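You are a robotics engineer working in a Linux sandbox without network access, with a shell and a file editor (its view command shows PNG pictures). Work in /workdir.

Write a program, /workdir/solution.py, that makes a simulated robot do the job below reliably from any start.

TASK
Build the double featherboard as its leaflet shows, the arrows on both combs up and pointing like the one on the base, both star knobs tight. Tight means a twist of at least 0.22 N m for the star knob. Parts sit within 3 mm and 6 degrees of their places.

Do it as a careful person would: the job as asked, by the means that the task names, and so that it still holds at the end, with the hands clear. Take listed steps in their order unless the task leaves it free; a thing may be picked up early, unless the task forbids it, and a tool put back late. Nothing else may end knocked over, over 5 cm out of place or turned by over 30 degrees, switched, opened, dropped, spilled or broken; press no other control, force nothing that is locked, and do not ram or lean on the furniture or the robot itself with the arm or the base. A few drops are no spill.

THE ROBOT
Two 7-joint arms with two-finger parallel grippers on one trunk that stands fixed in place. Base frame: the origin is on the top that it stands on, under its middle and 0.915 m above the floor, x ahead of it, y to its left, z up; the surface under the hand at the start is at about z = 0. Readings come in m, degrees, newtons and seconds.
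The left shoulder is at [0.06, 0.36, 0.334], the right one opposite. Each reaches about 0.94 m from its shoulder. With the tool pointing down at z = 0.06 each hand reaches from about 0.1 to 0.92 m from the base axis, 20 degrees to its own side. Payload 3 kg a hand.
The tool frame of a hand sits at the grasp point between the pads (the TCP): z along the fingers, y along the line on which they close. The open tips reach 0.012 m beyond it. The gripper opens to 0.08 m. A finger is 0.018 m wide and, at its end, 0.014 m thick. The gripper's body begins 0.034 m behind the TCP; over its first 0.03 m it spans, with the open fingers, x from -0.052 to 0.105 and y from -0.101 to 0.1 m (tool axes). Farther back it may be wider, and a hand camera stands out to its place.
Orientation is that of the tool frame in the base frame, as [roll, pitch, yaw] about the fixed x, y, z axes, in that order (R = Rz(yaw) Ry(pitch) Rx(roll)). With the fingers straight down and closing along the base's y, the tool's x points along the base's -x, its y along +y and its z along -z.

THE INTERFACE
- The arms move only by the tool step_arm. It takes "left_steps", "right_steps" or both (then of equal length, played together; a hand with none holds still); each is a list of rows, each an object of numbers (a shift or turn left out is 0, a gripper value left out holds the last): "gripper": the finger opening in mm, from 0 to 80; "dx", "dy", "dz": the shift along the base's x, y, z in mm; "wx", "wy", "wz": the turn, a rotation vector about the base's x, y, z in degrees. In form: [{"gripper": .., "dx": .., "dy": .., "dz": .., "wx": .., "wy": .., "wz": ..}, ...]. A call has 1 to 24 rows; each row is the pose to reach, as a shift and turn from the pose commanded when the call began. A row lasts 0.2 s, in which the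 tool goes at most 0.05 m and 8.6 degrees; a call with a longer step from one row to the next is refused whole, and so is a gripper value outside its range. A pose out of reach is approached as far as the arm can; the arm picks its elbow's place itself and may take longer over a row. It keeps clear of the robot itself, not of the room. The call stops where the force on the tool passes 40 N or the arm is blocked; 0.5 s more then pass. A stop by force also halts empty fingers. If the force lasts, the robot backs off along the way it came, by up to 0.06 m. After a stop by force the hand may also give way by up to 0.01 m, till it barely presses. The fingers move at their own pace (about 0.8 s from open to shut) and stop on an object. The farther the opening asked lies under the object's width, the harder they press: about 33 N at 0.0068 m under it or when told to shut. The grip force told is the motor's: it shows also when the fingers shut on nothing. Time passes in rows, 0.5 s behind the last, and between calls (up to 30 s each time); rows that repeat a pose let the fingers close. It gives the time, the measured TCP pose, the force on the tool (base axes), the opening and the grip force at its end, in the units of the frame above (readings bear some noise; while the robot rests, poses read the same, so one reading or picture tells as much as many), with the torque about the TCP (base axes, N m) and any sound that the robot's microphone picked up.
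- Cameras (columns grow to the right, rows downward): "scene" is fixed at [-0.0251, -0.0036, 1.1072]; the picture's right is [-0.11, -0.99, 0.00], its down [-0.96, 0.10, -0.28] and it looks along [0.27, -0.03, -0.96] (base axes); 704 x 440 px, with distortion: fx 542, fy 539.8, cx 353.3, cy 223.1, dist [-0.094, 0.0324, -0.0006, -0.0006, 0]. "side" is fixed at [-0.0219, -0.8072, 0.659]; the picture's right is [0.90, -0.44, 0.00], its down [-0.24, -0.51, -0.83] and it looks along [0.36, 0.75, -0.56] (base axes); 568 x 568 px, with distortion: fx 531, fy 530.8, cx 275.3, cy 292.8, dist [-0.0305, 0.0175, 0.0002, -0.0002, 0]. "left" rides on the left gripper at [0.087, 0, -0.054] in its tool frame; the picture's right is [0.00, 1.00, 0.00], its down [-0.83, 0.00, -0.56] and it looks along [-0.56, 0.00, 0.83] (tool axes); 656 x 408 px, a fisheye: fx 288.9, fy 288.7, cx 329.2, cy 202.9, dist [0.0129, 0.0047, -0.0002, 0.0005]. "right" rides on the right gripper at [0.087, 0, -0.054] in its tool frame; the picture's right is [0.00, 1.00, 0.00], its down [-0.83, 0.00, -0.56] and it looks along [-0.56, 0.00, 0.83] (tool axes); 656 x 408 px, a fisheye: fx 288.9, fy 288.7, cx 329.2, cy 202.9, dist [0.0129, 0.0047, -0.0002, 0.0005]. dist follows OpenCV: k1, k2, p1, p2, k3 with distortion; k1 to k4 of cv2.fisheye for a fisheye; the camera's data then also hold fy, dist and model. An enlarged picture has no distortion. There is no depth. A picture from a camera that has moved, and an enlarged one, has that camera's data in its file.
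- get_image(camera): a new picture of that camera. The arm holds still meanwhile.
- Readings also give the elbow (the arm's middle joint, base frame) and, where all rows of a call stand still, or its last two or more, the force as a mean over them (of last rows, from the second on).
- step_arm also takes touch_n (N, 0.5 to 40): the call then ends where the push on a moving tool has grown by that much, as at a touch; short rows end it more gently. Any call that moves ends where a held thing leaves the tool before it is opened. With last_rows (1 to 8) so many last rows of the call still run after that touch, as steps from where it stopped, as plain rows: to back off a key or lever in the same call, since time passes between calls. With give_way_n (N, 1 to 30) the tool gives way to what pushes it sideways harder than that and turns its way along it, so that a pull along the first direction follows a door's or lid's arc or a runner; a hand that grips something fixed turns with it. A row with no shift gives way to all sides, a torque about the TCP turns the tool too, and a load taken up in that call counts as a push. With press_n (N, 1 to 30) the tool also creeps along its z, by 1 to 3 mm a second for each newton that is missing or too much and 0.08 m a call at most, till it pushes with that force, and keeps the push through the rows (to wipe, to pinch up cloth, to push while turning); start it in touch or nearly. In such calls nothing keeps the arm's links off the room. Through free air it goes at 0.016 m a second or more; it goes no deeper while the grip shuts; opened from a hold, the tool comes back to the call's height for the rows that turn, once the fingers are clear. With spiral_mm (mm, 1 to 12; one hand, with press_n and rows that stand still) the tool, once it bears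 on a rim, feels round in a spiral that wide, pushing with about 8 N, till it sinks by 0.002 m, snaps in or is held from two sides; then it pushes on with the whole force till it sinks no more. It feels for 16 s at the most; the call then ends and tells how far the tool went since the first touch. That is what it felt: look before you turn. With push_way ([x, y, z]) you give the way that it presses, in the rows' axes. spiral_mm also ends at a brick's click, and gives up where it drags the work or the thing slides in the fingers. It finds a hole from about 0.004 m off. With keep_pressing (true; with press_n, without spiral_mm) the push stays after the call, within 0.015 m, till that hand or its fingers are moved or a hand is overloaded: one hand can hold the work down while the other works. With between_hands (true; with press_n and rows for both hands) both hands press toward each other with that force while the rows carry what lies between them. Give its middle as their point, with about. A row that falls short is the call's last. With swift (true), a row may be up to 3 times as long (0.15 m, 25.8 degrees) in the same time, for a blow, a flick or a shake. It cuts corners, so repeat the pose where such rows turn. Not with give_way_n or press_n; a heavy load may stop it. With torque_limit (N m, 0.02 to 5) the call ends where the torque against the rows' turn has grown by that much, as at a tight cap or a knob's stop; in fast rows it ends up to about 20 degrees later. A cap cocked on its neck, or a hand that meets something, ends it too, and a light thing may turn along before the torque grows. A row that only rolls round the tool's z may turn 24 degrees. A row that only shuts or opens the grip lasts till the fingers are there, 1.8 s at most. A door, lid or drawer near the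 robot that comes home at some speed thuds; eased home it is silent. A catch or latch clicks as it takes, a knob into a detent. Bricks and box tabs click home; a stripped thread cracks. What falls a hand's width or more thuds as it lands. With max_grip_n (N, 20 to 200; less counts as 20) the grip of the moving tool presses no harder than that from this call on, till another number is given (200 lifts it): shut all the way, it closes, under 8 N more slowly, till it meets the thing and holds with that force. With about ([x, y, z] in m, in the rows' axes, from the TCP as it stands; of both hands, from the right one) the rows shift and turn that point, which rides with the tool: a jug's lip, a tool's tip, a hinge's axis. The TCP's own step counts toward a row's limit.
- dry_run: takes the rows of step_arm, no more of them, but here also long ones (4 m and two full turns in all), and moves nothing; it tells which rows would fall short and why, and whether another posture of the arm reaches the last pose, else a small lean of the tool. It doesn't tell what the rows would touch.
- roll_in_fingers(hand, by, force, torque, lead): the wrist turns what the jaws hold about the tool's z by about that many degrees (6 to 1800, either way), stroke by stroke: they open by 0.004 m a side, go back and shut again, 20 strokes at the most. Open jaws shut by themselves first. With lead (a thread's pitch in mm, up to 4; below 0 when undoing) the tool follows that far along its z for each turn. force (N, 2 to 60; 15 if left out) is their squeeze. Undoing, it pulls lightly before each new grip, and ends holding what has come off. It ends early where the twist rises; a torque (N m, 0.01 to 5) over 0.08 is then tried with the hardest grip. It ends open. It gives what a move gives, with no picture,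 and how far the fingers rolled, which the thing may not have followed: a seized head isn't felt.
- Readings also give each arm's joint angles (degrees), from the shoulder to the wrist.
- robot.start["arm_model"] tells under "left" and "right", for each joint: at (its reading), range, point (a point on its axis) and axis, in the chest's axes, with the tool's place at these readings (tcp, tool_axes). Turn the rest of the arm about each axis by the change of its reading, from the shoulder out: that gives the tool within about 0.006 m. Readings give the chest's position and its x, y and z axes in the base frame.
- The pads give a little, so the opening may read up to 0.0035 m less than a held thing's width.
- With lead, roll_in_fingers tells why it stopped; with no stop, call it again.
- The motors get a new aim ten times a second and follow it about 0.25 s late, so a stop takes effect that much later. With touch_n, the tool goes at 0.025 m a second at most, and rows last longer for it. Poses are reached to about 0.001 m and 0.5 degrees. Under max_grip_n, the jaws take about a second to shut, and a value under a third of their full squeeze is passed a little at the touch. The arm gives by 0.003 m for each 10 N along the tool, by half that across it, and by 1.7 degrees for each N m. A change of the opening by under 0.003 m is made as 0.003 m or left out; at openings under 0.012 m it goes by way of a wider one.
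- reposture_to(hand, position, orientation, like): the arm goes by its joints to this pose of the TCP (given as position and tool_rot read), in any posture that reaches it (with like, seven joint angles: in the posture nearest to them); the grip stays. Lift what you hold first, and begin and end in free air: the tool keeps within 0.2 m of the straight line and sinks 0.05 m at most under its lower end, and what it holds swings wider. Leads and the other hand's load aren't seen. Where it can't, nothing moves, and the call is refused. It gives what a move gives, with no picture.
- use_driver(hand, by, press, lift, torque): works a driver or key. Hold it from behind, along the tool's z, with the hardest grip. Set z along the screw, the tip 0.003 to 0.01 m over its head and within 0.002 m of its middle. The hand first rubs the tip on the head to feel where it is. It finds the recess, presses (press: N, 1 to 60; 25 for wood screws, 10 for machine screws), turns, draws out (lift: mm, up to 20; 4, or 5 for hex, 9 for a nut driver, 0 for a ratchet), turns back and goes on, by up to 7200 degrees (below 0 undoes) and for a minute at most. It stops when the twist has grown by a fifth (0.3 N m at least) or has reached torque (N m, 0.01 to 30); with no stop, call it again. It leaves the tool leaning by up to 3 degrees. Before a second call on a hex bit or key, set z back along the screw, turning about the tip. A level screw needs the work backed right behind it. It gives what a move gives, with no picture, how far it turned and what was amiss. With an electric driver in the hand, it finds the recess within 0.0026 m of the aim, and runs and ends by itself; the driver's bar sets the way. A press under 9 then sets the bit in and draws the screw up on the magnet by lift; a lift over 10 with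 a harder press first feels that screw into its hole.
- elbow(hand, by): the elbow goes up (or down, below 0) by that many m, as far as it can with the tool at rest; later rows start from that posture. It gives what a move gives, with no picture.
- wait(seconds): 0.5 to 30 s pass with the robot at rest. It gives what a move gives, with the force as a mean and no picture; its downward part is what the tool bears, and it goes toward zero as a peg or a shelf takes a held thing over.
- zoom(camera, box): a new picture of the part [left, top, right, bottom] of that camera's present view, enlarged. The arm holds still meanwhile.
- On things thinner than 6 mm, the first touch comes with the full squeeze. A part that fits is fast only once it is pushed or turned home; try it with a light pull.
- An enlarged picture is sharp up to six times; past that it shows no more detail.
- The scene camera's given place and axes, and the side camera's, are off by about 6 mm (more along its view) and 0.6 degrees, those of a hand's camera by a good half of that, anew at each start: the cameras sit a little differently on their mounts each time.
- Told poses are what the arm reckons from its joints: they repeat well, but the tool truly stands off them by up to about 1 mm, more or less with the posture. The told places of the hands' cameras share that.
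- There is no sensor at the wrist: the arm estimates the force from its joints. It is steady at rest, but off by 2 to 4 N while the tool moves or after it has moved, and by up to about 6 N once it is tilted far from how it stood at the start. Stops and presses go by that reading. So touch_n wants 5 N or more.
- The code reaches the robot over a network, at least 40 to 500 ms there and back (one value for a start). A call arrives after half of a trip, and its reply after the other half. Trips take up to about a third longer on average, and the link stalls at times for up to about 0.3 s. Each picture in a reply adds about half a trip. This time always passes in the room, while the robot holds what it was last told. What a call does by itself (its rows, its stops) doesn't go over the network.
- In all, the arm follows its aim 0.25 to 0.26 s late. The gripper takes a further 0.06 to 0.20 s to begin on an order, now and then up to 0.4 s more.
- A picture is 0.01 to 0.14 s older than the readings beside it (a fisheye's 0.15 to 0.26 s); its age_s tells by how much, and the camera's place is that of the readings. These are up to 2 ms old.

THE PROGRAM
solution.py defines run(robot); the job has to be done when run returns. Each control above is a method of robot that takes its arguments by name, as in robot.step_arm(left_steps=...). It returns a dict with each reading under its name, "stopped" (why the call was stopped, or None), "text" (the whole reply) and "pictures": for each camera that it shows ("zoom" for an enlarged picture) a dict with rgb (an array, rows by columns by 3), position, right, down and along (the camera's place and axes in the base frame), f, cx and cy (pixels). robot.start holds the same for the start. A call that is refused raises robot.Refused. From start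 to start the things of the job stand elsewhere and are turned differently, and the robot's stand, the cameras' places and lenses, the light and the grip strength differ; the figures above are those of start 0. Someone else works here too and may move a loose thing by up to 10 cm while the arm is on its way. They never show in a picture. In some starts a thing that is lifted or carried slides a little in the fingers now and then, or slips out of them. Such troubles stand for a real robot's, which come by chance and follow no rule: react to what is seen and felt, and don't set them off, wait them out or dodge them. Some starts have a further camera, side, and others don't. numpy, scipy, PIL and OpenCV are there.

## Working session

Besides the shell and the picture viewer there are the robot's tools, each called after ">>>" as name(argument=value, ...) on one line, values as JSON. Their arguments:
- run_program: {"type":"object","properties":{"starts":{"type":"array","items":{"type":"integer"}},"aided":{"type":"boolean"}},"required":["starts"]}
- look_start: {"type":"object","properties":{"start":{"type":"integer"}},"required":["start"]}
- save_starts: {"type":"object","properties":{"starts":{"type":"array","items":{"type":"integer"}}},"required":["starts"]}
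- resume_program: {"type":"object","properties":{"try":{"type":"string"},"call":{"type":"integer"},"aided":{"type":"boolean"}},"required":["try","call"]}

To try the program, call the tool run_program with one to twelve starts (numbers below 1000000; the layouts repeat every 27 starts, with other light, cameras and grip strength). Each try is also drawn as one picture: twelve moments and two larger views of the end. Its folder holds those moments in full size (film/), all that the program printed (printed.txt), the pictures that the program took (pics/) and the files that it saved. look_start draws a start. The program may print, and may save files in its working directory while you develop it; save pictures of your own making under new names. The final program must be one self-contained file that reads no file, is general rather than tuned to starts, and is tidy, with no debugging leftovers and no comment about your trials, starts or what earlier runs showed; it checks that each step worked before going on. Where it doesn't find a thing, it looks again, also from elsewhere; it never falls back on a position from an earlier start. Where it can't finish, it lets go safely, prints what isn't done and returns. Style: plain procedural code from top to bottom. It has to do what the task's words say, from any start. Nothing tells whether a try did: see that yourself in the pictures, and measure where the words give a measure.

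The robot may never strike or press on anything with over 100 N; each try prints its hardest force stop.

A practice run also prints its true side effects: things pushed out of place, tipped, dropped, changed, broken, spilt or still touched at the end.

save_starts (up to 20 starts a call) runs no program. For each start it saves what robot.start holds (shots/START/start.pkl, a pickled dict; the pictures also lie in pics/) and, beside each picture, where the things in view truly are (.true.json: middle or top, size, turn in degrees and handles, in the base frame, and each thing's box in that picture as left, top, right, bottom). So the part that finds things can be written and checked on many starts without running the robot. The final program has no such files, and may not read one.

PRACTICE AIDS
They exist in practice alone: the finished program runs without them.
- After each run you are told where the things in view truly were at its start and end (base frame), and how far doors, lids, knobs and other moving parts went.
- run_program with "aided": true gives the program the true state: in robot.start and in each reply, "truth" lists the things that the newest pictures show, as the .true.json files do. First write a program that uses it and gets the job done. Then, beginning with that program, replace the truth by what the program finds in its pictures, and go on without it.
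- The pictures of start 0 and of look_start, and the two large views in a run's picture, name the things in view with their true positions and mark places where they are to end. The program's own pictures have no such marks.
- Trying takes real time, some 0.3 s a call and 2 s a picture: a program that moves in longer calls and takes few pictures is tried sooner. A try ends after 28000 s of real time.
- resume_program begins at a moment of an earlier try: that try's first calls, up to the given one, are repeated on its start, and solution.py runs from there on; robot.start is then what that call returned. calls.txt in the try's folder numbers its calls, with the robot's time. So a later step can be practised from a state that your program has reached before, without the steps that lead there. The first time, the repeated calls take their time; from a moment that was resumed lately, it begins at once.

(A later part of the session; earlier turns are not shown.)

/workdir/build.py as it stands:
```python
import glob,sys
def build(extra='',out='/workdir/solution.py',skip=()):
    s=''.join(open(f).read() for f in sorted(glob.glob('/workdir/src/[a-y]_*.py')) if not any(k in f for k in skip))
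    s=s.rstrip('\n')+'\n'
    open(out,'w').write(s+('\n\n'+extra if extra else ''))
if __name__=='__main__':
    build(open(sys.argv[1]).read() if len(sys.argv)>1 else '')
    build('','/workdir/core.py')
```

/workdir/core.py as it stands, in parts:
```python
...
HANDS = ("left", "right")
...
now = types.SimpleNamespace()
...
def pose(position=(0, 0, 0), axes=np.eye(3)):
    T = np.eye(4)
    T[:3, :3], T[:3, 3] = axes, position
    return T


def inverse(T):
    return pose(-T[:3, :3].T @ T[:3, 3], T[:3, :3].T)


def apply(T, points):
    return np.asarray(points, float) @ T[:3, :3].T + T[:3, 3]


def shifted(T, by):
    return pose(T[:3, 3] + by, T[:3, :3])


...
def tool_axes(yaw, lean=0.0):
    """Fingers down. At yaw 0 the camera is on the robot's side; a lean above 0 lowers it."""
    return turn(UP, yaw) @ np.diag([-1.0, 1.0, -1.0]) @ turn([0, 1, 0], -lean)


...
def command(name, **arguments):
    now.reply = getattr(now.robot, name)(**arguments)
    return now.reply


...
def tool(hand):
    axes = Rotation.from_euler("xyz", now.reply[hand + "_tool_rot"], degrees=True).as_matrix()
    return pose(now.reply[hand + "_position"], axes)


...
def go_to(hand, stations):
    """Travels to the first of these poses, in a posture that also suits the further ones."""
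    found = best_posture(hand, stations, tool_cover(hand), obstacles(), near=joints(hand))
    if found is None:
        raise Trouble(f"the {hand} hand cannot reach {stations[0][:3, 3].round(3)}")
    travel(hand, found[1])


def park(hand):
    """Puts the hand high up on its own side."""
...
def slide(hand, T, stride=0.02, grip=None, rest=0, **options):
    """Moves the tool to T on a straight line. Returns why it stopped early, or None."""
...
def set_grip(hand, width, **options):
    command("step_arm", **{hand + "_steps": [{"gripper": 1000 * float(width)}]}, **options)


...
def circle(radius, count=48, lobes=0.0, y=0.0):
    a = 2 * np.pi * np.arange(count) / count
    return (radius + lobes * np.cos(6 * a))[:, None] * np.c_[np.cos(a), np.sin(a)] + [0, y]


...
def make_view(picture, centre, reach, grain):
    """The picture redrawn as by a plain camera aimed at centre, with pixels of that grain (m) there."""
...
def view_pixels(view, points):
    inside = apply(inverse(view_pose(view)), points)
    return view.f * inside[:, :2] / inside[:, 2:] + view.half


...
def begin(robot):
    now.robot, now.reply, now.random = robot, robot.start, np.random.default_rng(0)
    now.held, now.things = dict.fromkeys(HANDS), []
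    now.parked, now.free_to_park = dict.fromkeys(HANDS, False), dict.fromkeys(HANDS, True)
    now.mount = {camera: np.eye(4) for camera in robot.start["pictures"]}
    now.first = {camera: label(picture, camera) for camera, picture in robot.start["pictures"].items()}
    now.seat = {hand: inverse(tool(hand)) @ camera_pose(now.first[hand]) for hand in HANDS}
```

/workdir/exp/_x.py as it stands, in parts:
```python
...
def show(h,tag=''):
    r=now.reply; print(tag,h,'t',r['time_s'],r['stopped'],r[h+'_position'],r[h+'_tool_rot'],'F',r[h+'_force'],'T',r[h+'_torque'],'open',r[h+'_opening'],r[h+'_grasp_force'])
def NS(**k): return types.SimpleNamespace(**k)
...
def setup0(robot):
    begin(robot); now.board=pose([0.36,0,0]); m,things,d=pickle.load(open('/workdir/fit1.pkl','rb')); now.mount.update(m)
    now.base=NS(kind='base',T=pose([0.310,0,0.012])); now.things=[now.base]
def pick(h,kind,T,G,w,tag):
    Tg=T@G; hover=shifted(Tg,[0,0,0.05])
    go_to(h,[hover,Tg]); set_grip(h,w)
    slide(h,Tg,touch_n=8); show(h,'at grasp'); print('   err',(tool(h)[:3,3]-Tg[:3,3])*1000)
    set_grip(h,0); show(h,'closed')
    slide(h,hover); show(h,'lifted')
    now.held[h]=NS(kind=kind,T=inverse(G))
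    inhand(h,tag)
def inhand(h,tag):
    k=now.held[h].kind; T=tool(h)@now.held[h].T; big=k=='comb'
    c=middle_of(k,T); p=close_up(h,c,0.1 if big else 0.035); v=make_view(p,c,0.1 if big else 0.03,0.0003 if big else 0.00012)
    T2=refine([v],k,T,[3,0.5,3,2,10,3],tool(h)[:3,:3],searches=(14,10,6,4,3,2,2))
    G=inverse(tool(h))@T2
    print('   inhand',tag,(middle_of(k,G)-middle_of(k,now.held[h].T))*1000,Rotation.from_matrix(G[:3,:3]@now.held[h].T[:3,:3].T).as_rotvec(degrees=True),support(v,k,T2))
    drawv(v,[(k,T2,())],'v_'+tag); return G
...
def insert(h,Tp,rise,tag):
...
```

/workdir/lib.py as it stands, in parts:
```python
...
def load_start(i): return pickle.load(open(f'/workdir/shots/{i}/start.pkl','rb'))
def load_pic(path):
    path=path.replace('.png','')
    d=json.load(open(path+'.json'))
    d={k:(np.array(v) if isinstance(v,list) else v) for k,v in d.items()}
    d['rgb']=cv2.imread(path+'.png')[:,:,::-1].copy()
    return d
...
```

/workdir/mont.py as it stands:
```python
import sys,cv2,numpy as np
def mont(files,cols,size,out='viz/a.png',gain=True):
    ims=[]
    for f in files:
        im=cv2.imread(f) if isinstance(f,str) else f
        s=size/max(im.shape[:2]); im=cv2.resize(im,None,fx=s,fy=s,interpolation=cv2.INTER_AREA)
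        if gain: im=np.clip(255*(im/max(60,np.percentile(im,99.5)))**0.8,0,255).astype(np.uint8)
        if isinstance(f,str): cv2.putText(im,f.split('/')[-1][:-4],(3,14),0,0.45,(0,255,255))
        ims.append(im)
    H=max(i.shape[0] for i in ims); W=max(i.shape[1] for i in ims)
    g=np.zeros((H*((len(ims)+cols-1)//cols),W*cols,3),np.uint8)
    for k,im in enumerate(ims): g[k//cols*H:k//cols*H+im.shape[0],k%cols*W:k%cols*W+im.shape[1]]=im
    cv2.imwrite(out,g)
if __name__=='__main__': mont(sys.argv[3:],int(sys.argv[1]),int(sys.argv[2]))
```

```bash
cd /workdir && cat > exp/t1.py <<'EOF'
def run(robot):
    setup0(robot); park('left'); h='right'
    pick(h,'washer',pose([0.36,-0.235,0.02]),pose([0,0,0.008],tool_axes(0)),0.04,'w')
    P=pose([0.43,-0.15,0.012+0.0125],tool_axes(0))
    go_to(h,[shifted(P,[0,0,0.04]),P]); slide(h,P); set_grip(h,0.04); now.held[h]=None; slide(h,shifted(P,[0,0,0.03]))
    for lift,lean in ((0.0,0),(0.0005,0),(0.001,0),(0.0,15)):
        P=pose([0.43,-0.15,0.012+0.0125],tool_axes(0,lean))
        slide(h,shifted(P,[0,0,0.006]),rest=1); show(h,'above')
        slide(h,shifted(P,[0,0,-0.004]),touch_n=6); show(h,'touch')
        command('step_arm',right_steps=[dict(dz=lift*1000),dict(dz=lift*1000),dict(dz=lift*1000,gripper=0)]); show(h,'closed')
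        slide(h,shifted(P,[0,0,0.02]),rest=2); show(h,'lifted')
        now.held[h]=NS(kind='washer',T=inverse(pose([0,0,0.012],tool_axes(0,lean)))); inhand(h,f'w{lift}{lean}'); now.held[h]=None
        slide(h,shifted(P,[0,0,0.001])); set_grip(h,0.04)
    slide(h,shifted(P,[0,0,0.05]))
EOF
cat exp/common.py exp/phys2lib.py exp/t1.py > exp/_x.py; python3 build.py exp/_x.py
```

```text
(no output)
```

>>> run_program(starts=[27])

```text
start 27: the program ran to its end; ended at 52 s after 40 calls; force stops 3, the hardest at 40 N; side effects: none; picture: runs/018_start27/film.png
truly, at the start (base frame, m): maple featherboard comb middle [0.285, 0.234, 0.027], turned -90.0 degrees; aluminium spacer middle [0.45, -0.34, 0.022], turned -113.0 degrees; brass washer middle [0.27, -0.235, 0.021], turned 180.0 degrees; maple featherboard comb middle [0.415, 0.234, 0.027], turned -90.0 degrees; aluminium spacer middle [0.311, -0.369, 0.022], turned -108.0 degrees; brass washer middle [0.36, -0.235, 0.021], turned 180.0 degrees; star knob middle [0.211, -0.208, 0.024], turned -163.0 degrees; star knob middle [0.367, -0.086, 0.024], turned 94.0 degrees; trivet leaflet middle [0.631, -0.2, 0.133], turned -90.0 degrees; ear defenders middle [0.58, -0.516, 0.041], turned -90.0 degrees; steel bench weight middle [0.32, -0.641, 0.101], turned -90.0 degrees; dowel box lid middle [0.32, -0.641, 0.068], turned -96.0 degrees; fixings box latch middle [0.464, -0.691, 0.141], turned to 0.0 degrees (shut 0.0, open 100.0); featherboard leaflet middle [0.638, 0.24, 0.133], turned -91.0 degrees; dowel box middle [0.32, -0.641, 0.03], turned -96.0 degrees; blue kit board middle [0.36, 0.0, 0.01], turned -90.0 degrees
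truly, at the end (base frame, m): maple featherboard comb middle [0.285, 0.234, 0.027], turned -90.0 degrees; aluminium spacer middle [0.45, -0.34, 0.022], turned -113.0 degrees; brass washer middle [0.27, -0.235, 0.021], turned 180.0 degrees; maple featherboard comb middle [0.415, 0.234, 0.027], turned -90.0 degrees; aluminium spacer middle [0.311, -0.369, 0.022], turned -108.0 degrees; brass washer middle [0.427, -0.15, 0.013], turned 170.0 degrees; star knob middle [0.211, -0.208, 0.024], turned -163.0 degrees; star knob middle [0.367, -0.086, 0.024], turned 94.0 degrees; blue kit board middle [0.36, 0.0, 0.01], turned -90.0 degrees; trivet leaflet middle [0.631, -0.2, 0.133], turned -90.0 degrees; featherboard base middle [0.287, 0.0, 0.051], turned -90.0 degrees; ear defenders middle [0.58, -0.516, 0.041], turned -90.0 degrees; featherboard leaflet middle [0.638, 0.24, 0.133], turned -91.0 degrees
truly, parts that move: fixings box latch turns from 0 (shut) to 100 (open) degrees: 0 at the start, 0 to 0 on the way, 0 at the end
 T [-0.09, -0.15, 0.02] open 0.0225 41.5
   inhand w0.00 [-0.2669 -0.1246 -0.0365] [-0.1817 -0.6996 -0.0051] (np.float64(0.09490742001608858), 72)
above right t 26.7 None [0.4304, -0.15, 0.0309] [179.6, -0.1, -179.7] F [-0.2, 1.2, -1.5] T [-0.18, -0.02, -0.01] open 0.0396 0.0
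touch right t 28.1 stopped in row 1 (right hand): the force on the tool changed by as much as was asked; the commanded pose now lies on the row's line, as far along as the tool got [0.4299, -0.1497, 0.0243] [-179.9, 0.0, 179.8] F [-0.4, 1.8, -0.9] T [-0.1, 0.05, -0.07] open 0.0396 0.2
closed right t 29.7 None [0.4299, -0.1498, 0.0243] [-179.9, 0.0, 179.8] F [-0.2, 1.7, -1.5] T [-0.12, 0.04, -0.05] open 0.0227 42.1
lifted right t 31.2 None [0.4302, -0.1507, 0.0453] [-179.9, 0.0, -179.8] F [-0.3, 0.8, -0.7] T [-0.26, -0.08, 0.1] open 0.0227 41.9
   inhand w0.00050 [-0.0568 -0.0597 -0.0462] [-0.0932 -0.1985 -0.0004] (np.float64(0.0893276345104228), 72)
above right t 34.8 None [0.4301, -0.1498, 0.0305] [180.0, 0.1, -179.7] F [0.0, 1.1, -1.1] T [-0.11, -0.08, 0.02] open 0.0398 0.0
touch right t 36.1 stopped in row 1 (right hand): the force on the tool passed its limit at 40 N (the readings are from after the stop); the commanded pose is now the measured one [0.4295, -0.1499, 0.0246] [-180.0, -0.1, -179.8] F [-0.4, 1.2, 0.3] T [-0.09, -0.01, 0.13] open 0.0398 0.1
closed right t 37.9 None [0.4293, -0.1497, 0.0264] [-180.0, -0.1, -179.7] F [-0.7, 1.1, 2.2] T [-0.07, 0.02, 0.11] open 0.0 32.2
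lifted right t 39.2 None [0.4303, -0.1509, 0.0436] [179.9, 0.1, 179.9] F [-0.2, 2.2, -2.1] T [-0.26, -0.09, 0.09] open 0.0 32.2
   inhand w0.0010 [-0.1426  0.0063 -0.1873] [ 0.0235  0.6275 -0.0006] (np.float64(0.06236393289558707), 12)
above right t 43.7 None [0.4305, -0.1497, 0.0307] [179.9, 14.8, 179.9] F [-1.0, 1.0, -1.4] T [-0.15, -0.27, 0.07] open 0.04 0.1
touch right t 45.1 stopped in row 1 (right hand): the force on the tool changed by as much as was asked; the commanded pose now lies on the row's line, as far along as the tool got [0.4305, -0.1494, 0.0261] [180.0, 14.8, 179.9] F [-0.4, 0.9, -1.2] T [-0.24, -0.24, 0.07] open 0.04 0.0
closed right t 46.6 None [0.4305, -0.1493, 0.0261] [180.0, 14.8, 179.9] F [-0.7, 0.6, -1.7] T [-0.16, -0.19, 0.07] open 0.0223 41.4
lifted right t 47.9 None [0.4296, -0.1505, 0.0444] [179.8, 15.3, 179.9] F [-0.5, 1.7, -1.8] T [-0.16, -0.02, -0.14] open 0.0223 42.4
   inhand w0.015 [-0.2888 -0.2512 -0.5049] [-0.5825 -4.162   0.2482] (np.float64(0.3269267183427953), 69)
```

```bash
cd /workdir && cut -c1-300 runs/018_start27/printed.txt | sed 's/the force on the tool changed.*got//'; python3 mont.py 3 420 runs/018_start27/v_*.png
```

```text
at grasp right t 9.0 None [0.3608, -0.2352, 0.0274] [-179.8, -0.4, 179.9] F [0.6, 1.5, -1.8] T [-0.13, -0.08, 0.1] open 0.04 0.0
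   err [ 0.8 -0.2 -0.6]
closed right t 10.5 None [0.3607, -0.2352, 0.0275] [-179.9, -0.4, 179.9] F [0.6, 1.4, -1.8] T [-0.12, -0.08, 0.1] open 0.023 41.5
lifted right t 11.8 None [0.3594, -0.2349, 0.0782] [179.9, 0.3, -179.6] F [-0.3, 0.6, -1.6] T [0.05, 0.0, 0.08] open 0.0232 41.6
   inhand w [-0.0724  0.0004 -0.1504] [ 0.0644  1.058  -0.0024] (np.float64(0.0906988285499747), 72)
above right t 18.5 None [0.4304, -0.1505, 0.0305] [-179.9, -0.1, -179.8] F [-1.3, 1.1, 0.0] T [-0.22, -0.11, 0.07] open 0.0399 0.0
touch right t 19.8 stopped in row 1 (right hand):  [0.4301, -0.1504, 0.0244] [-179.9, -0.1, 179.7] F [-1.4, 0.0, 0.4] T [0.04, -0.11, 0.15] open 0.0399 0.2
closed right t 21.5 None [0.4301, -0.1504, 0.0244] [-179.9, -0.1, 179.7] F [-1.2, 0.2, -0.5] T [0.03, -0.08, 0.16] open 0.0225 41.9
lifted right t 23.1 None [0.4304, -0.1494, 0.0441] [-179.9, 0.1, -179.7] F [-0.3, 1.1, -0.9] T [-0.09, -0.15, 0.02] open 0.0225 41.5
   inhand w0.00 [-0.2669 -0.1246 -0.0365] [-0.1817 -0.6996 -0.0051] (np.float64(0.09490742001608858), 72)
above right t 26.7 None [0.4304, -0.15, 0.0309] [179.6, -0.1, -179.7] F [-0.2, 1.2, -1.5] T [-0.18, -0.02, -0.01] open 0.0396 0.0
touch right t 28.1 stopped in row 1 (right hand):  [0.4299, -0.1497, 0.0243] [-179.9, 0.0, 179.8] F [-0.4, 1.8, -0.9] T [-0.1, 0.05, -0.07] open 0.0396 0.2
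closed right t 29.7 None [0.4299, -0.1498, 0.0243] [-179.9, 0.0, 179.8] F [-0.2, 1.7, -1.5] T [-0.12, 0.04, -0.05] open 0.0227 42.1
lifted right t 31.2 None [0.4302, -0.1507, 0.0453] [-179.9, 0.0, -179.8] F [-0.3, 0.8, -0.7] T [-0.26, -0.08, 0.1] open 0.0227 41.9
   inhand w0.00050 [-0.0568 -0.0597 -0.0462] [-0.0932 -0.1985 -0.0004] (np.float64(0.0893276345104228), 72)
above right t 34.8 None [0.4301, -0.1498, 0.0305] [180.0, 0.1, -179.7] F [0.0, 1.1, -1.1] T [-0.11, -0.08, 0.02] open 0.0398 0.0
touch right t 36.1 stopped in row 1 (right hand): the force on the tool passed its limit at 40 N (the readings are from after the stop); the commanded pose is now the measured one [0.4295, -0.1499, 0.0246] [-180.0, -0.1, -179.8] F [-0.4, 1.2, 0.3] T [-0.09, -0.01, 0.13] open 0.0398 0.1
closed right t 37.9 None [0.4293, -0.1497, 0.0264] [-180.0, -0.1, -179.7] F [-0.7, 1.1, 2.2] T [-0.07, 0.02, 0.11] open 0.0 32.2
lifted right t 39.2 None [0.4303, -0.1509, 0.0436] [179.9, 0.1, 179.9] F [-0.2, 2.2, -2.1] T [-0.26, -0.09, 0.09] open 0.0 32.2
   inhand w0.0010 [-0.1426  0.0063 -0.1873] [ 0.0235  0.6275 -0.0006] (np.float64(0.06236393289558707), 12)
above right t 43.7 None [0.4305, -0.1497, 0.0307] [179.9, 14.8, 179.9] F [-1.0, 1.0, -1.4] T [-0.15, -0.27, 0.07] open 0.04 0.1
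touch right t 45.1 stopped in row 1 (right hand):  [0.4305, -0.1494, 0.0261] [180.0, 14.8, 179.9] F [-0.4, 0.9, -1.2] T [-0.24, -0.24, 0.07] open 0.04 0.0
closed right t 46.6 None [0.4305, -0.1493, 0.0261] [180.0, 14.8, 179.9] F [-0.7, 0.6, -1.7] T [-0.16, -0.19, 0.07] open 0.0223 41.4
lifted right t 47.9 None [0.4296, -0.1505, 0.0444] [179.8, 15.3, 179.9] F [-0.5, 1.7, -1.8] T [-0.16, -0.02, -0.14] open 0.0223 42.4
   inhand w0.015 [-0.2888 -0.2512 -0.5049] [-0.5825 -4.162   0.2482] (np.float64(0.3269267183427953), 69)
```

View /workdir/viz/a.png

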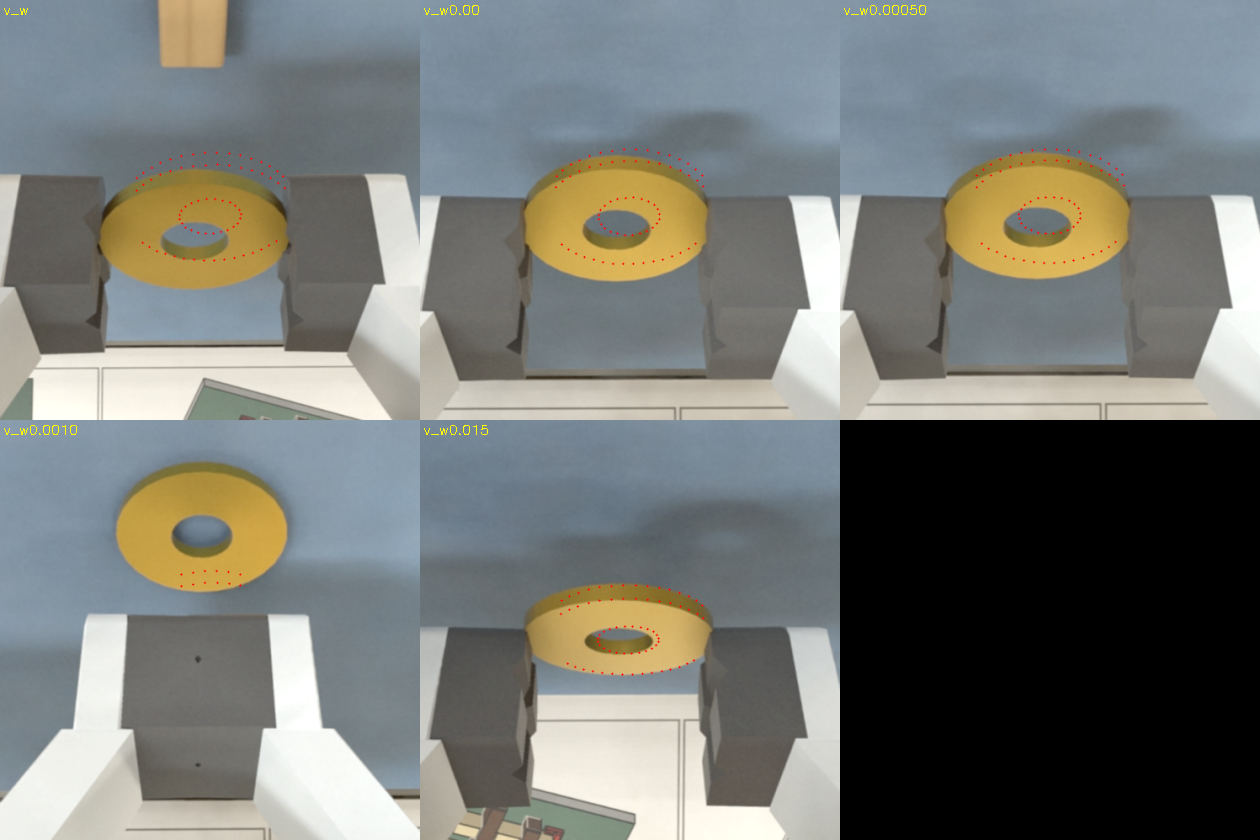

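```bash
cd /workdir && python3 - <<'EOF'
from lib import *
from mont import mont
ims=[]
for i in (0,3,9,14,20,25):
    s=load_start(i)
    for h in ('left','right'):
        p=s['pictures'][h]; ims.append(cv2.resize(p['rgb'][240:408,130:530,::-1],None,fx=1.6,fy=1.6,interpolation=cv2.INTER_CUBIC))
    print(i,s['left_opening'],p['rgb'].shape,p['f'],p['cx'],p['cy'])
mont(ims,2,640)
EOF
```

```text
0 0.0799 (408, 656, 3) 288.9 329.2 202.9
3 0.0801 (408, 656, 3) 288.9 329.2 202.9
9 0.0801 (408, 656, 3) 288.9 329.2 202.9
14 0.08 (408, 656, 3) 288.9 329.2 202.9
20 0.0799 (408, 656, 3) 288.9 329.2 202.9
25 0.0802 (408, 656, 3) 288.9 329.2 202.9
```

View /workdir/viz/a.png

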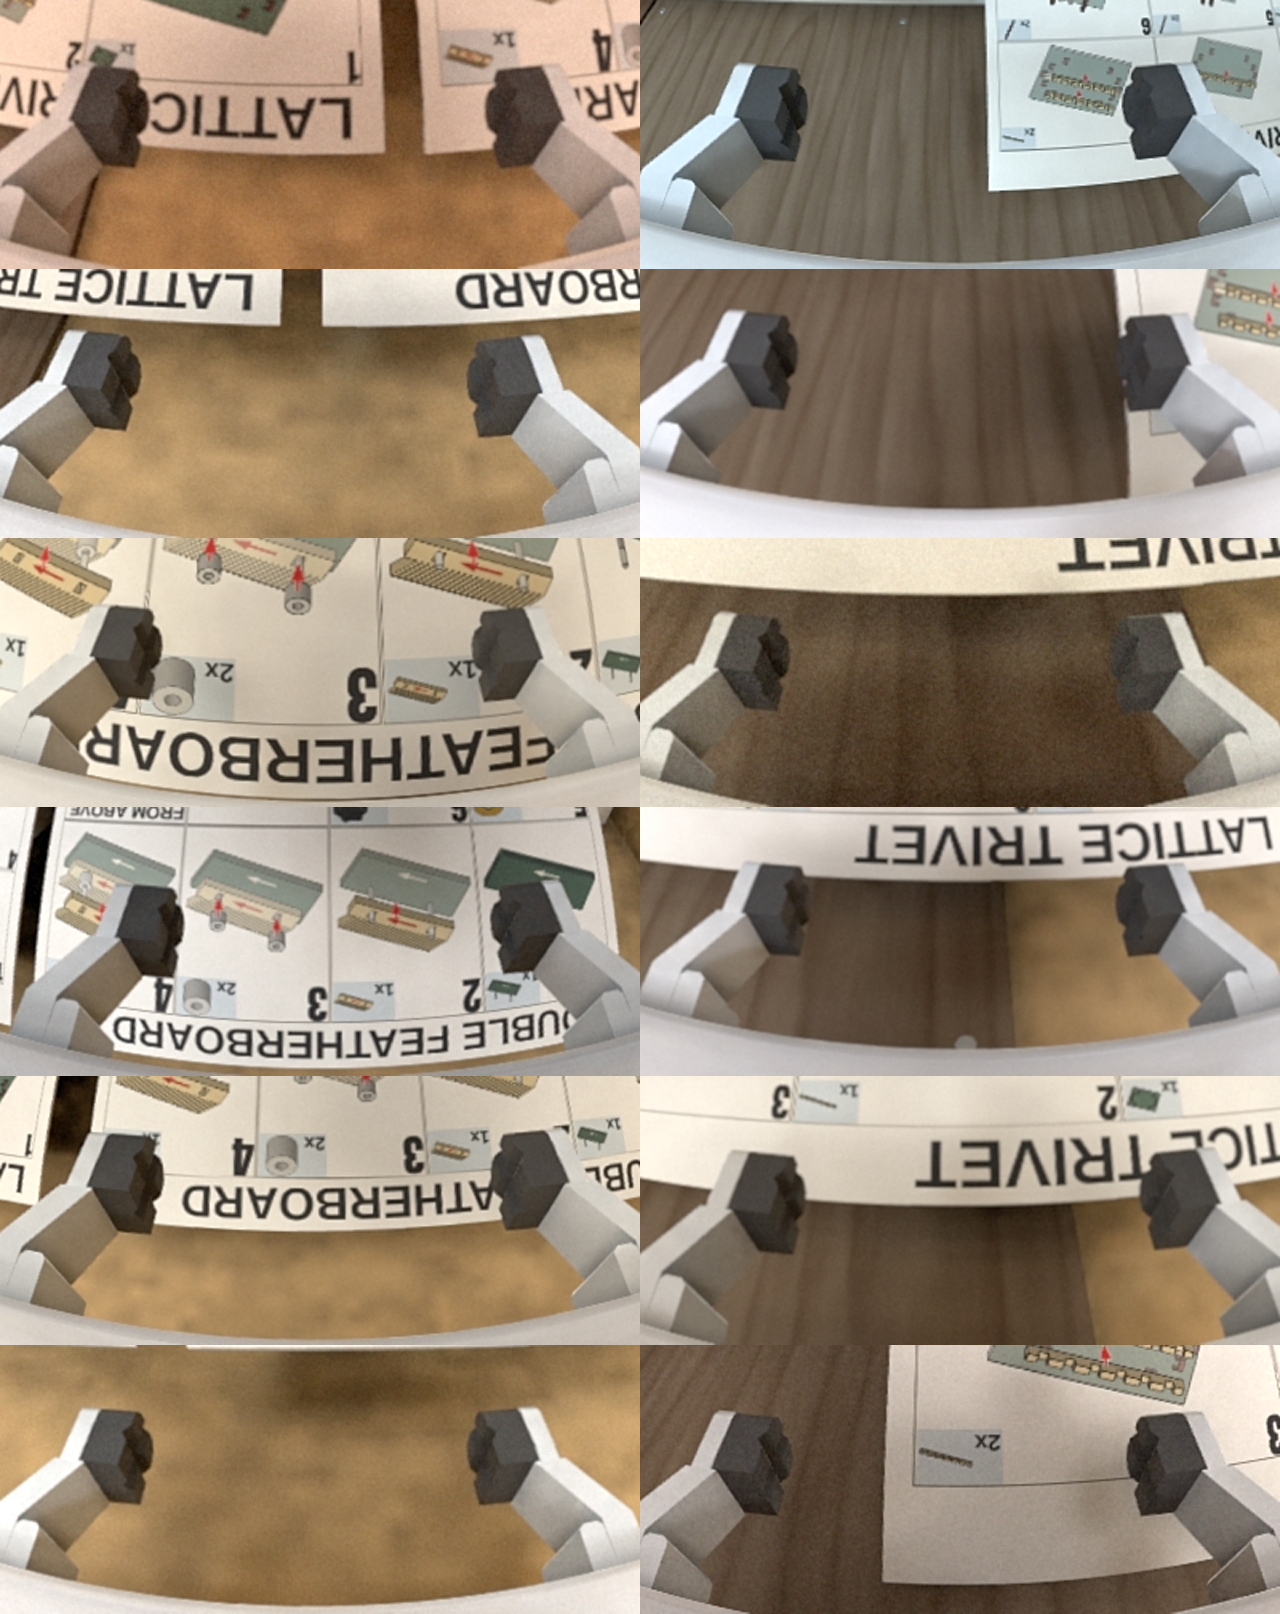

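```bash
cd /workdir && python3 build.py && cat > exp/fing.py <<'EOF'
import sys; sys.path.insert(0,'/workdir')
from core import *
import core, pickle
from lib import load_start, load_pic
from mont import mont
m,things,d=pickle.load(open('/workdir/fit1.pkl','rb'))
st=load_start(0)
class R: start=st
begin(R); now.mount.update(m)
p=load_pic('/workdir/runs/010_start0/pics/'+sorted(__import__('os').listdir('/workdir/runs/010_start0/pics'))[-4][:-5])
print(p['rgb'].shape,p.keys())
def overlay(p,T,w,reach,grain,name):
    v=make_view(p,T[:3,3],reach,grain)
    im=np.clip(255*(v.image/np.percentile(v.image,99))**0.6,0,255).astype(np.uint8)[:,:,::-1].copy()
    for s in (-1,1):
        for y in (0,10,14):
            pts=np.array([[9,s*(w+y),12],[9,s*(w+y),-6],[-9,s*(w+y),-6]])/1000
            uv=view_pixels(v,apply(T,pts))
            for u in uv: cv2.circle(im,tuple(u.round().astype(int)),2,(0,0,255),-1)
    return im
ims=[]
for h in HANDS: ims.append(overlay(now.first[h],tool(h),40,0.07,0.00011,h)[400:900])
cv2.imwrite('viz/a.png',np.vstack(ims))
EOF
python3 exp/fing.py
```

```text
(656, 656, 3) dict_keys(['position', 'right', 'down', 'along', 'f', 'cx', 'cy', 'age_s', 'rgb'])
```

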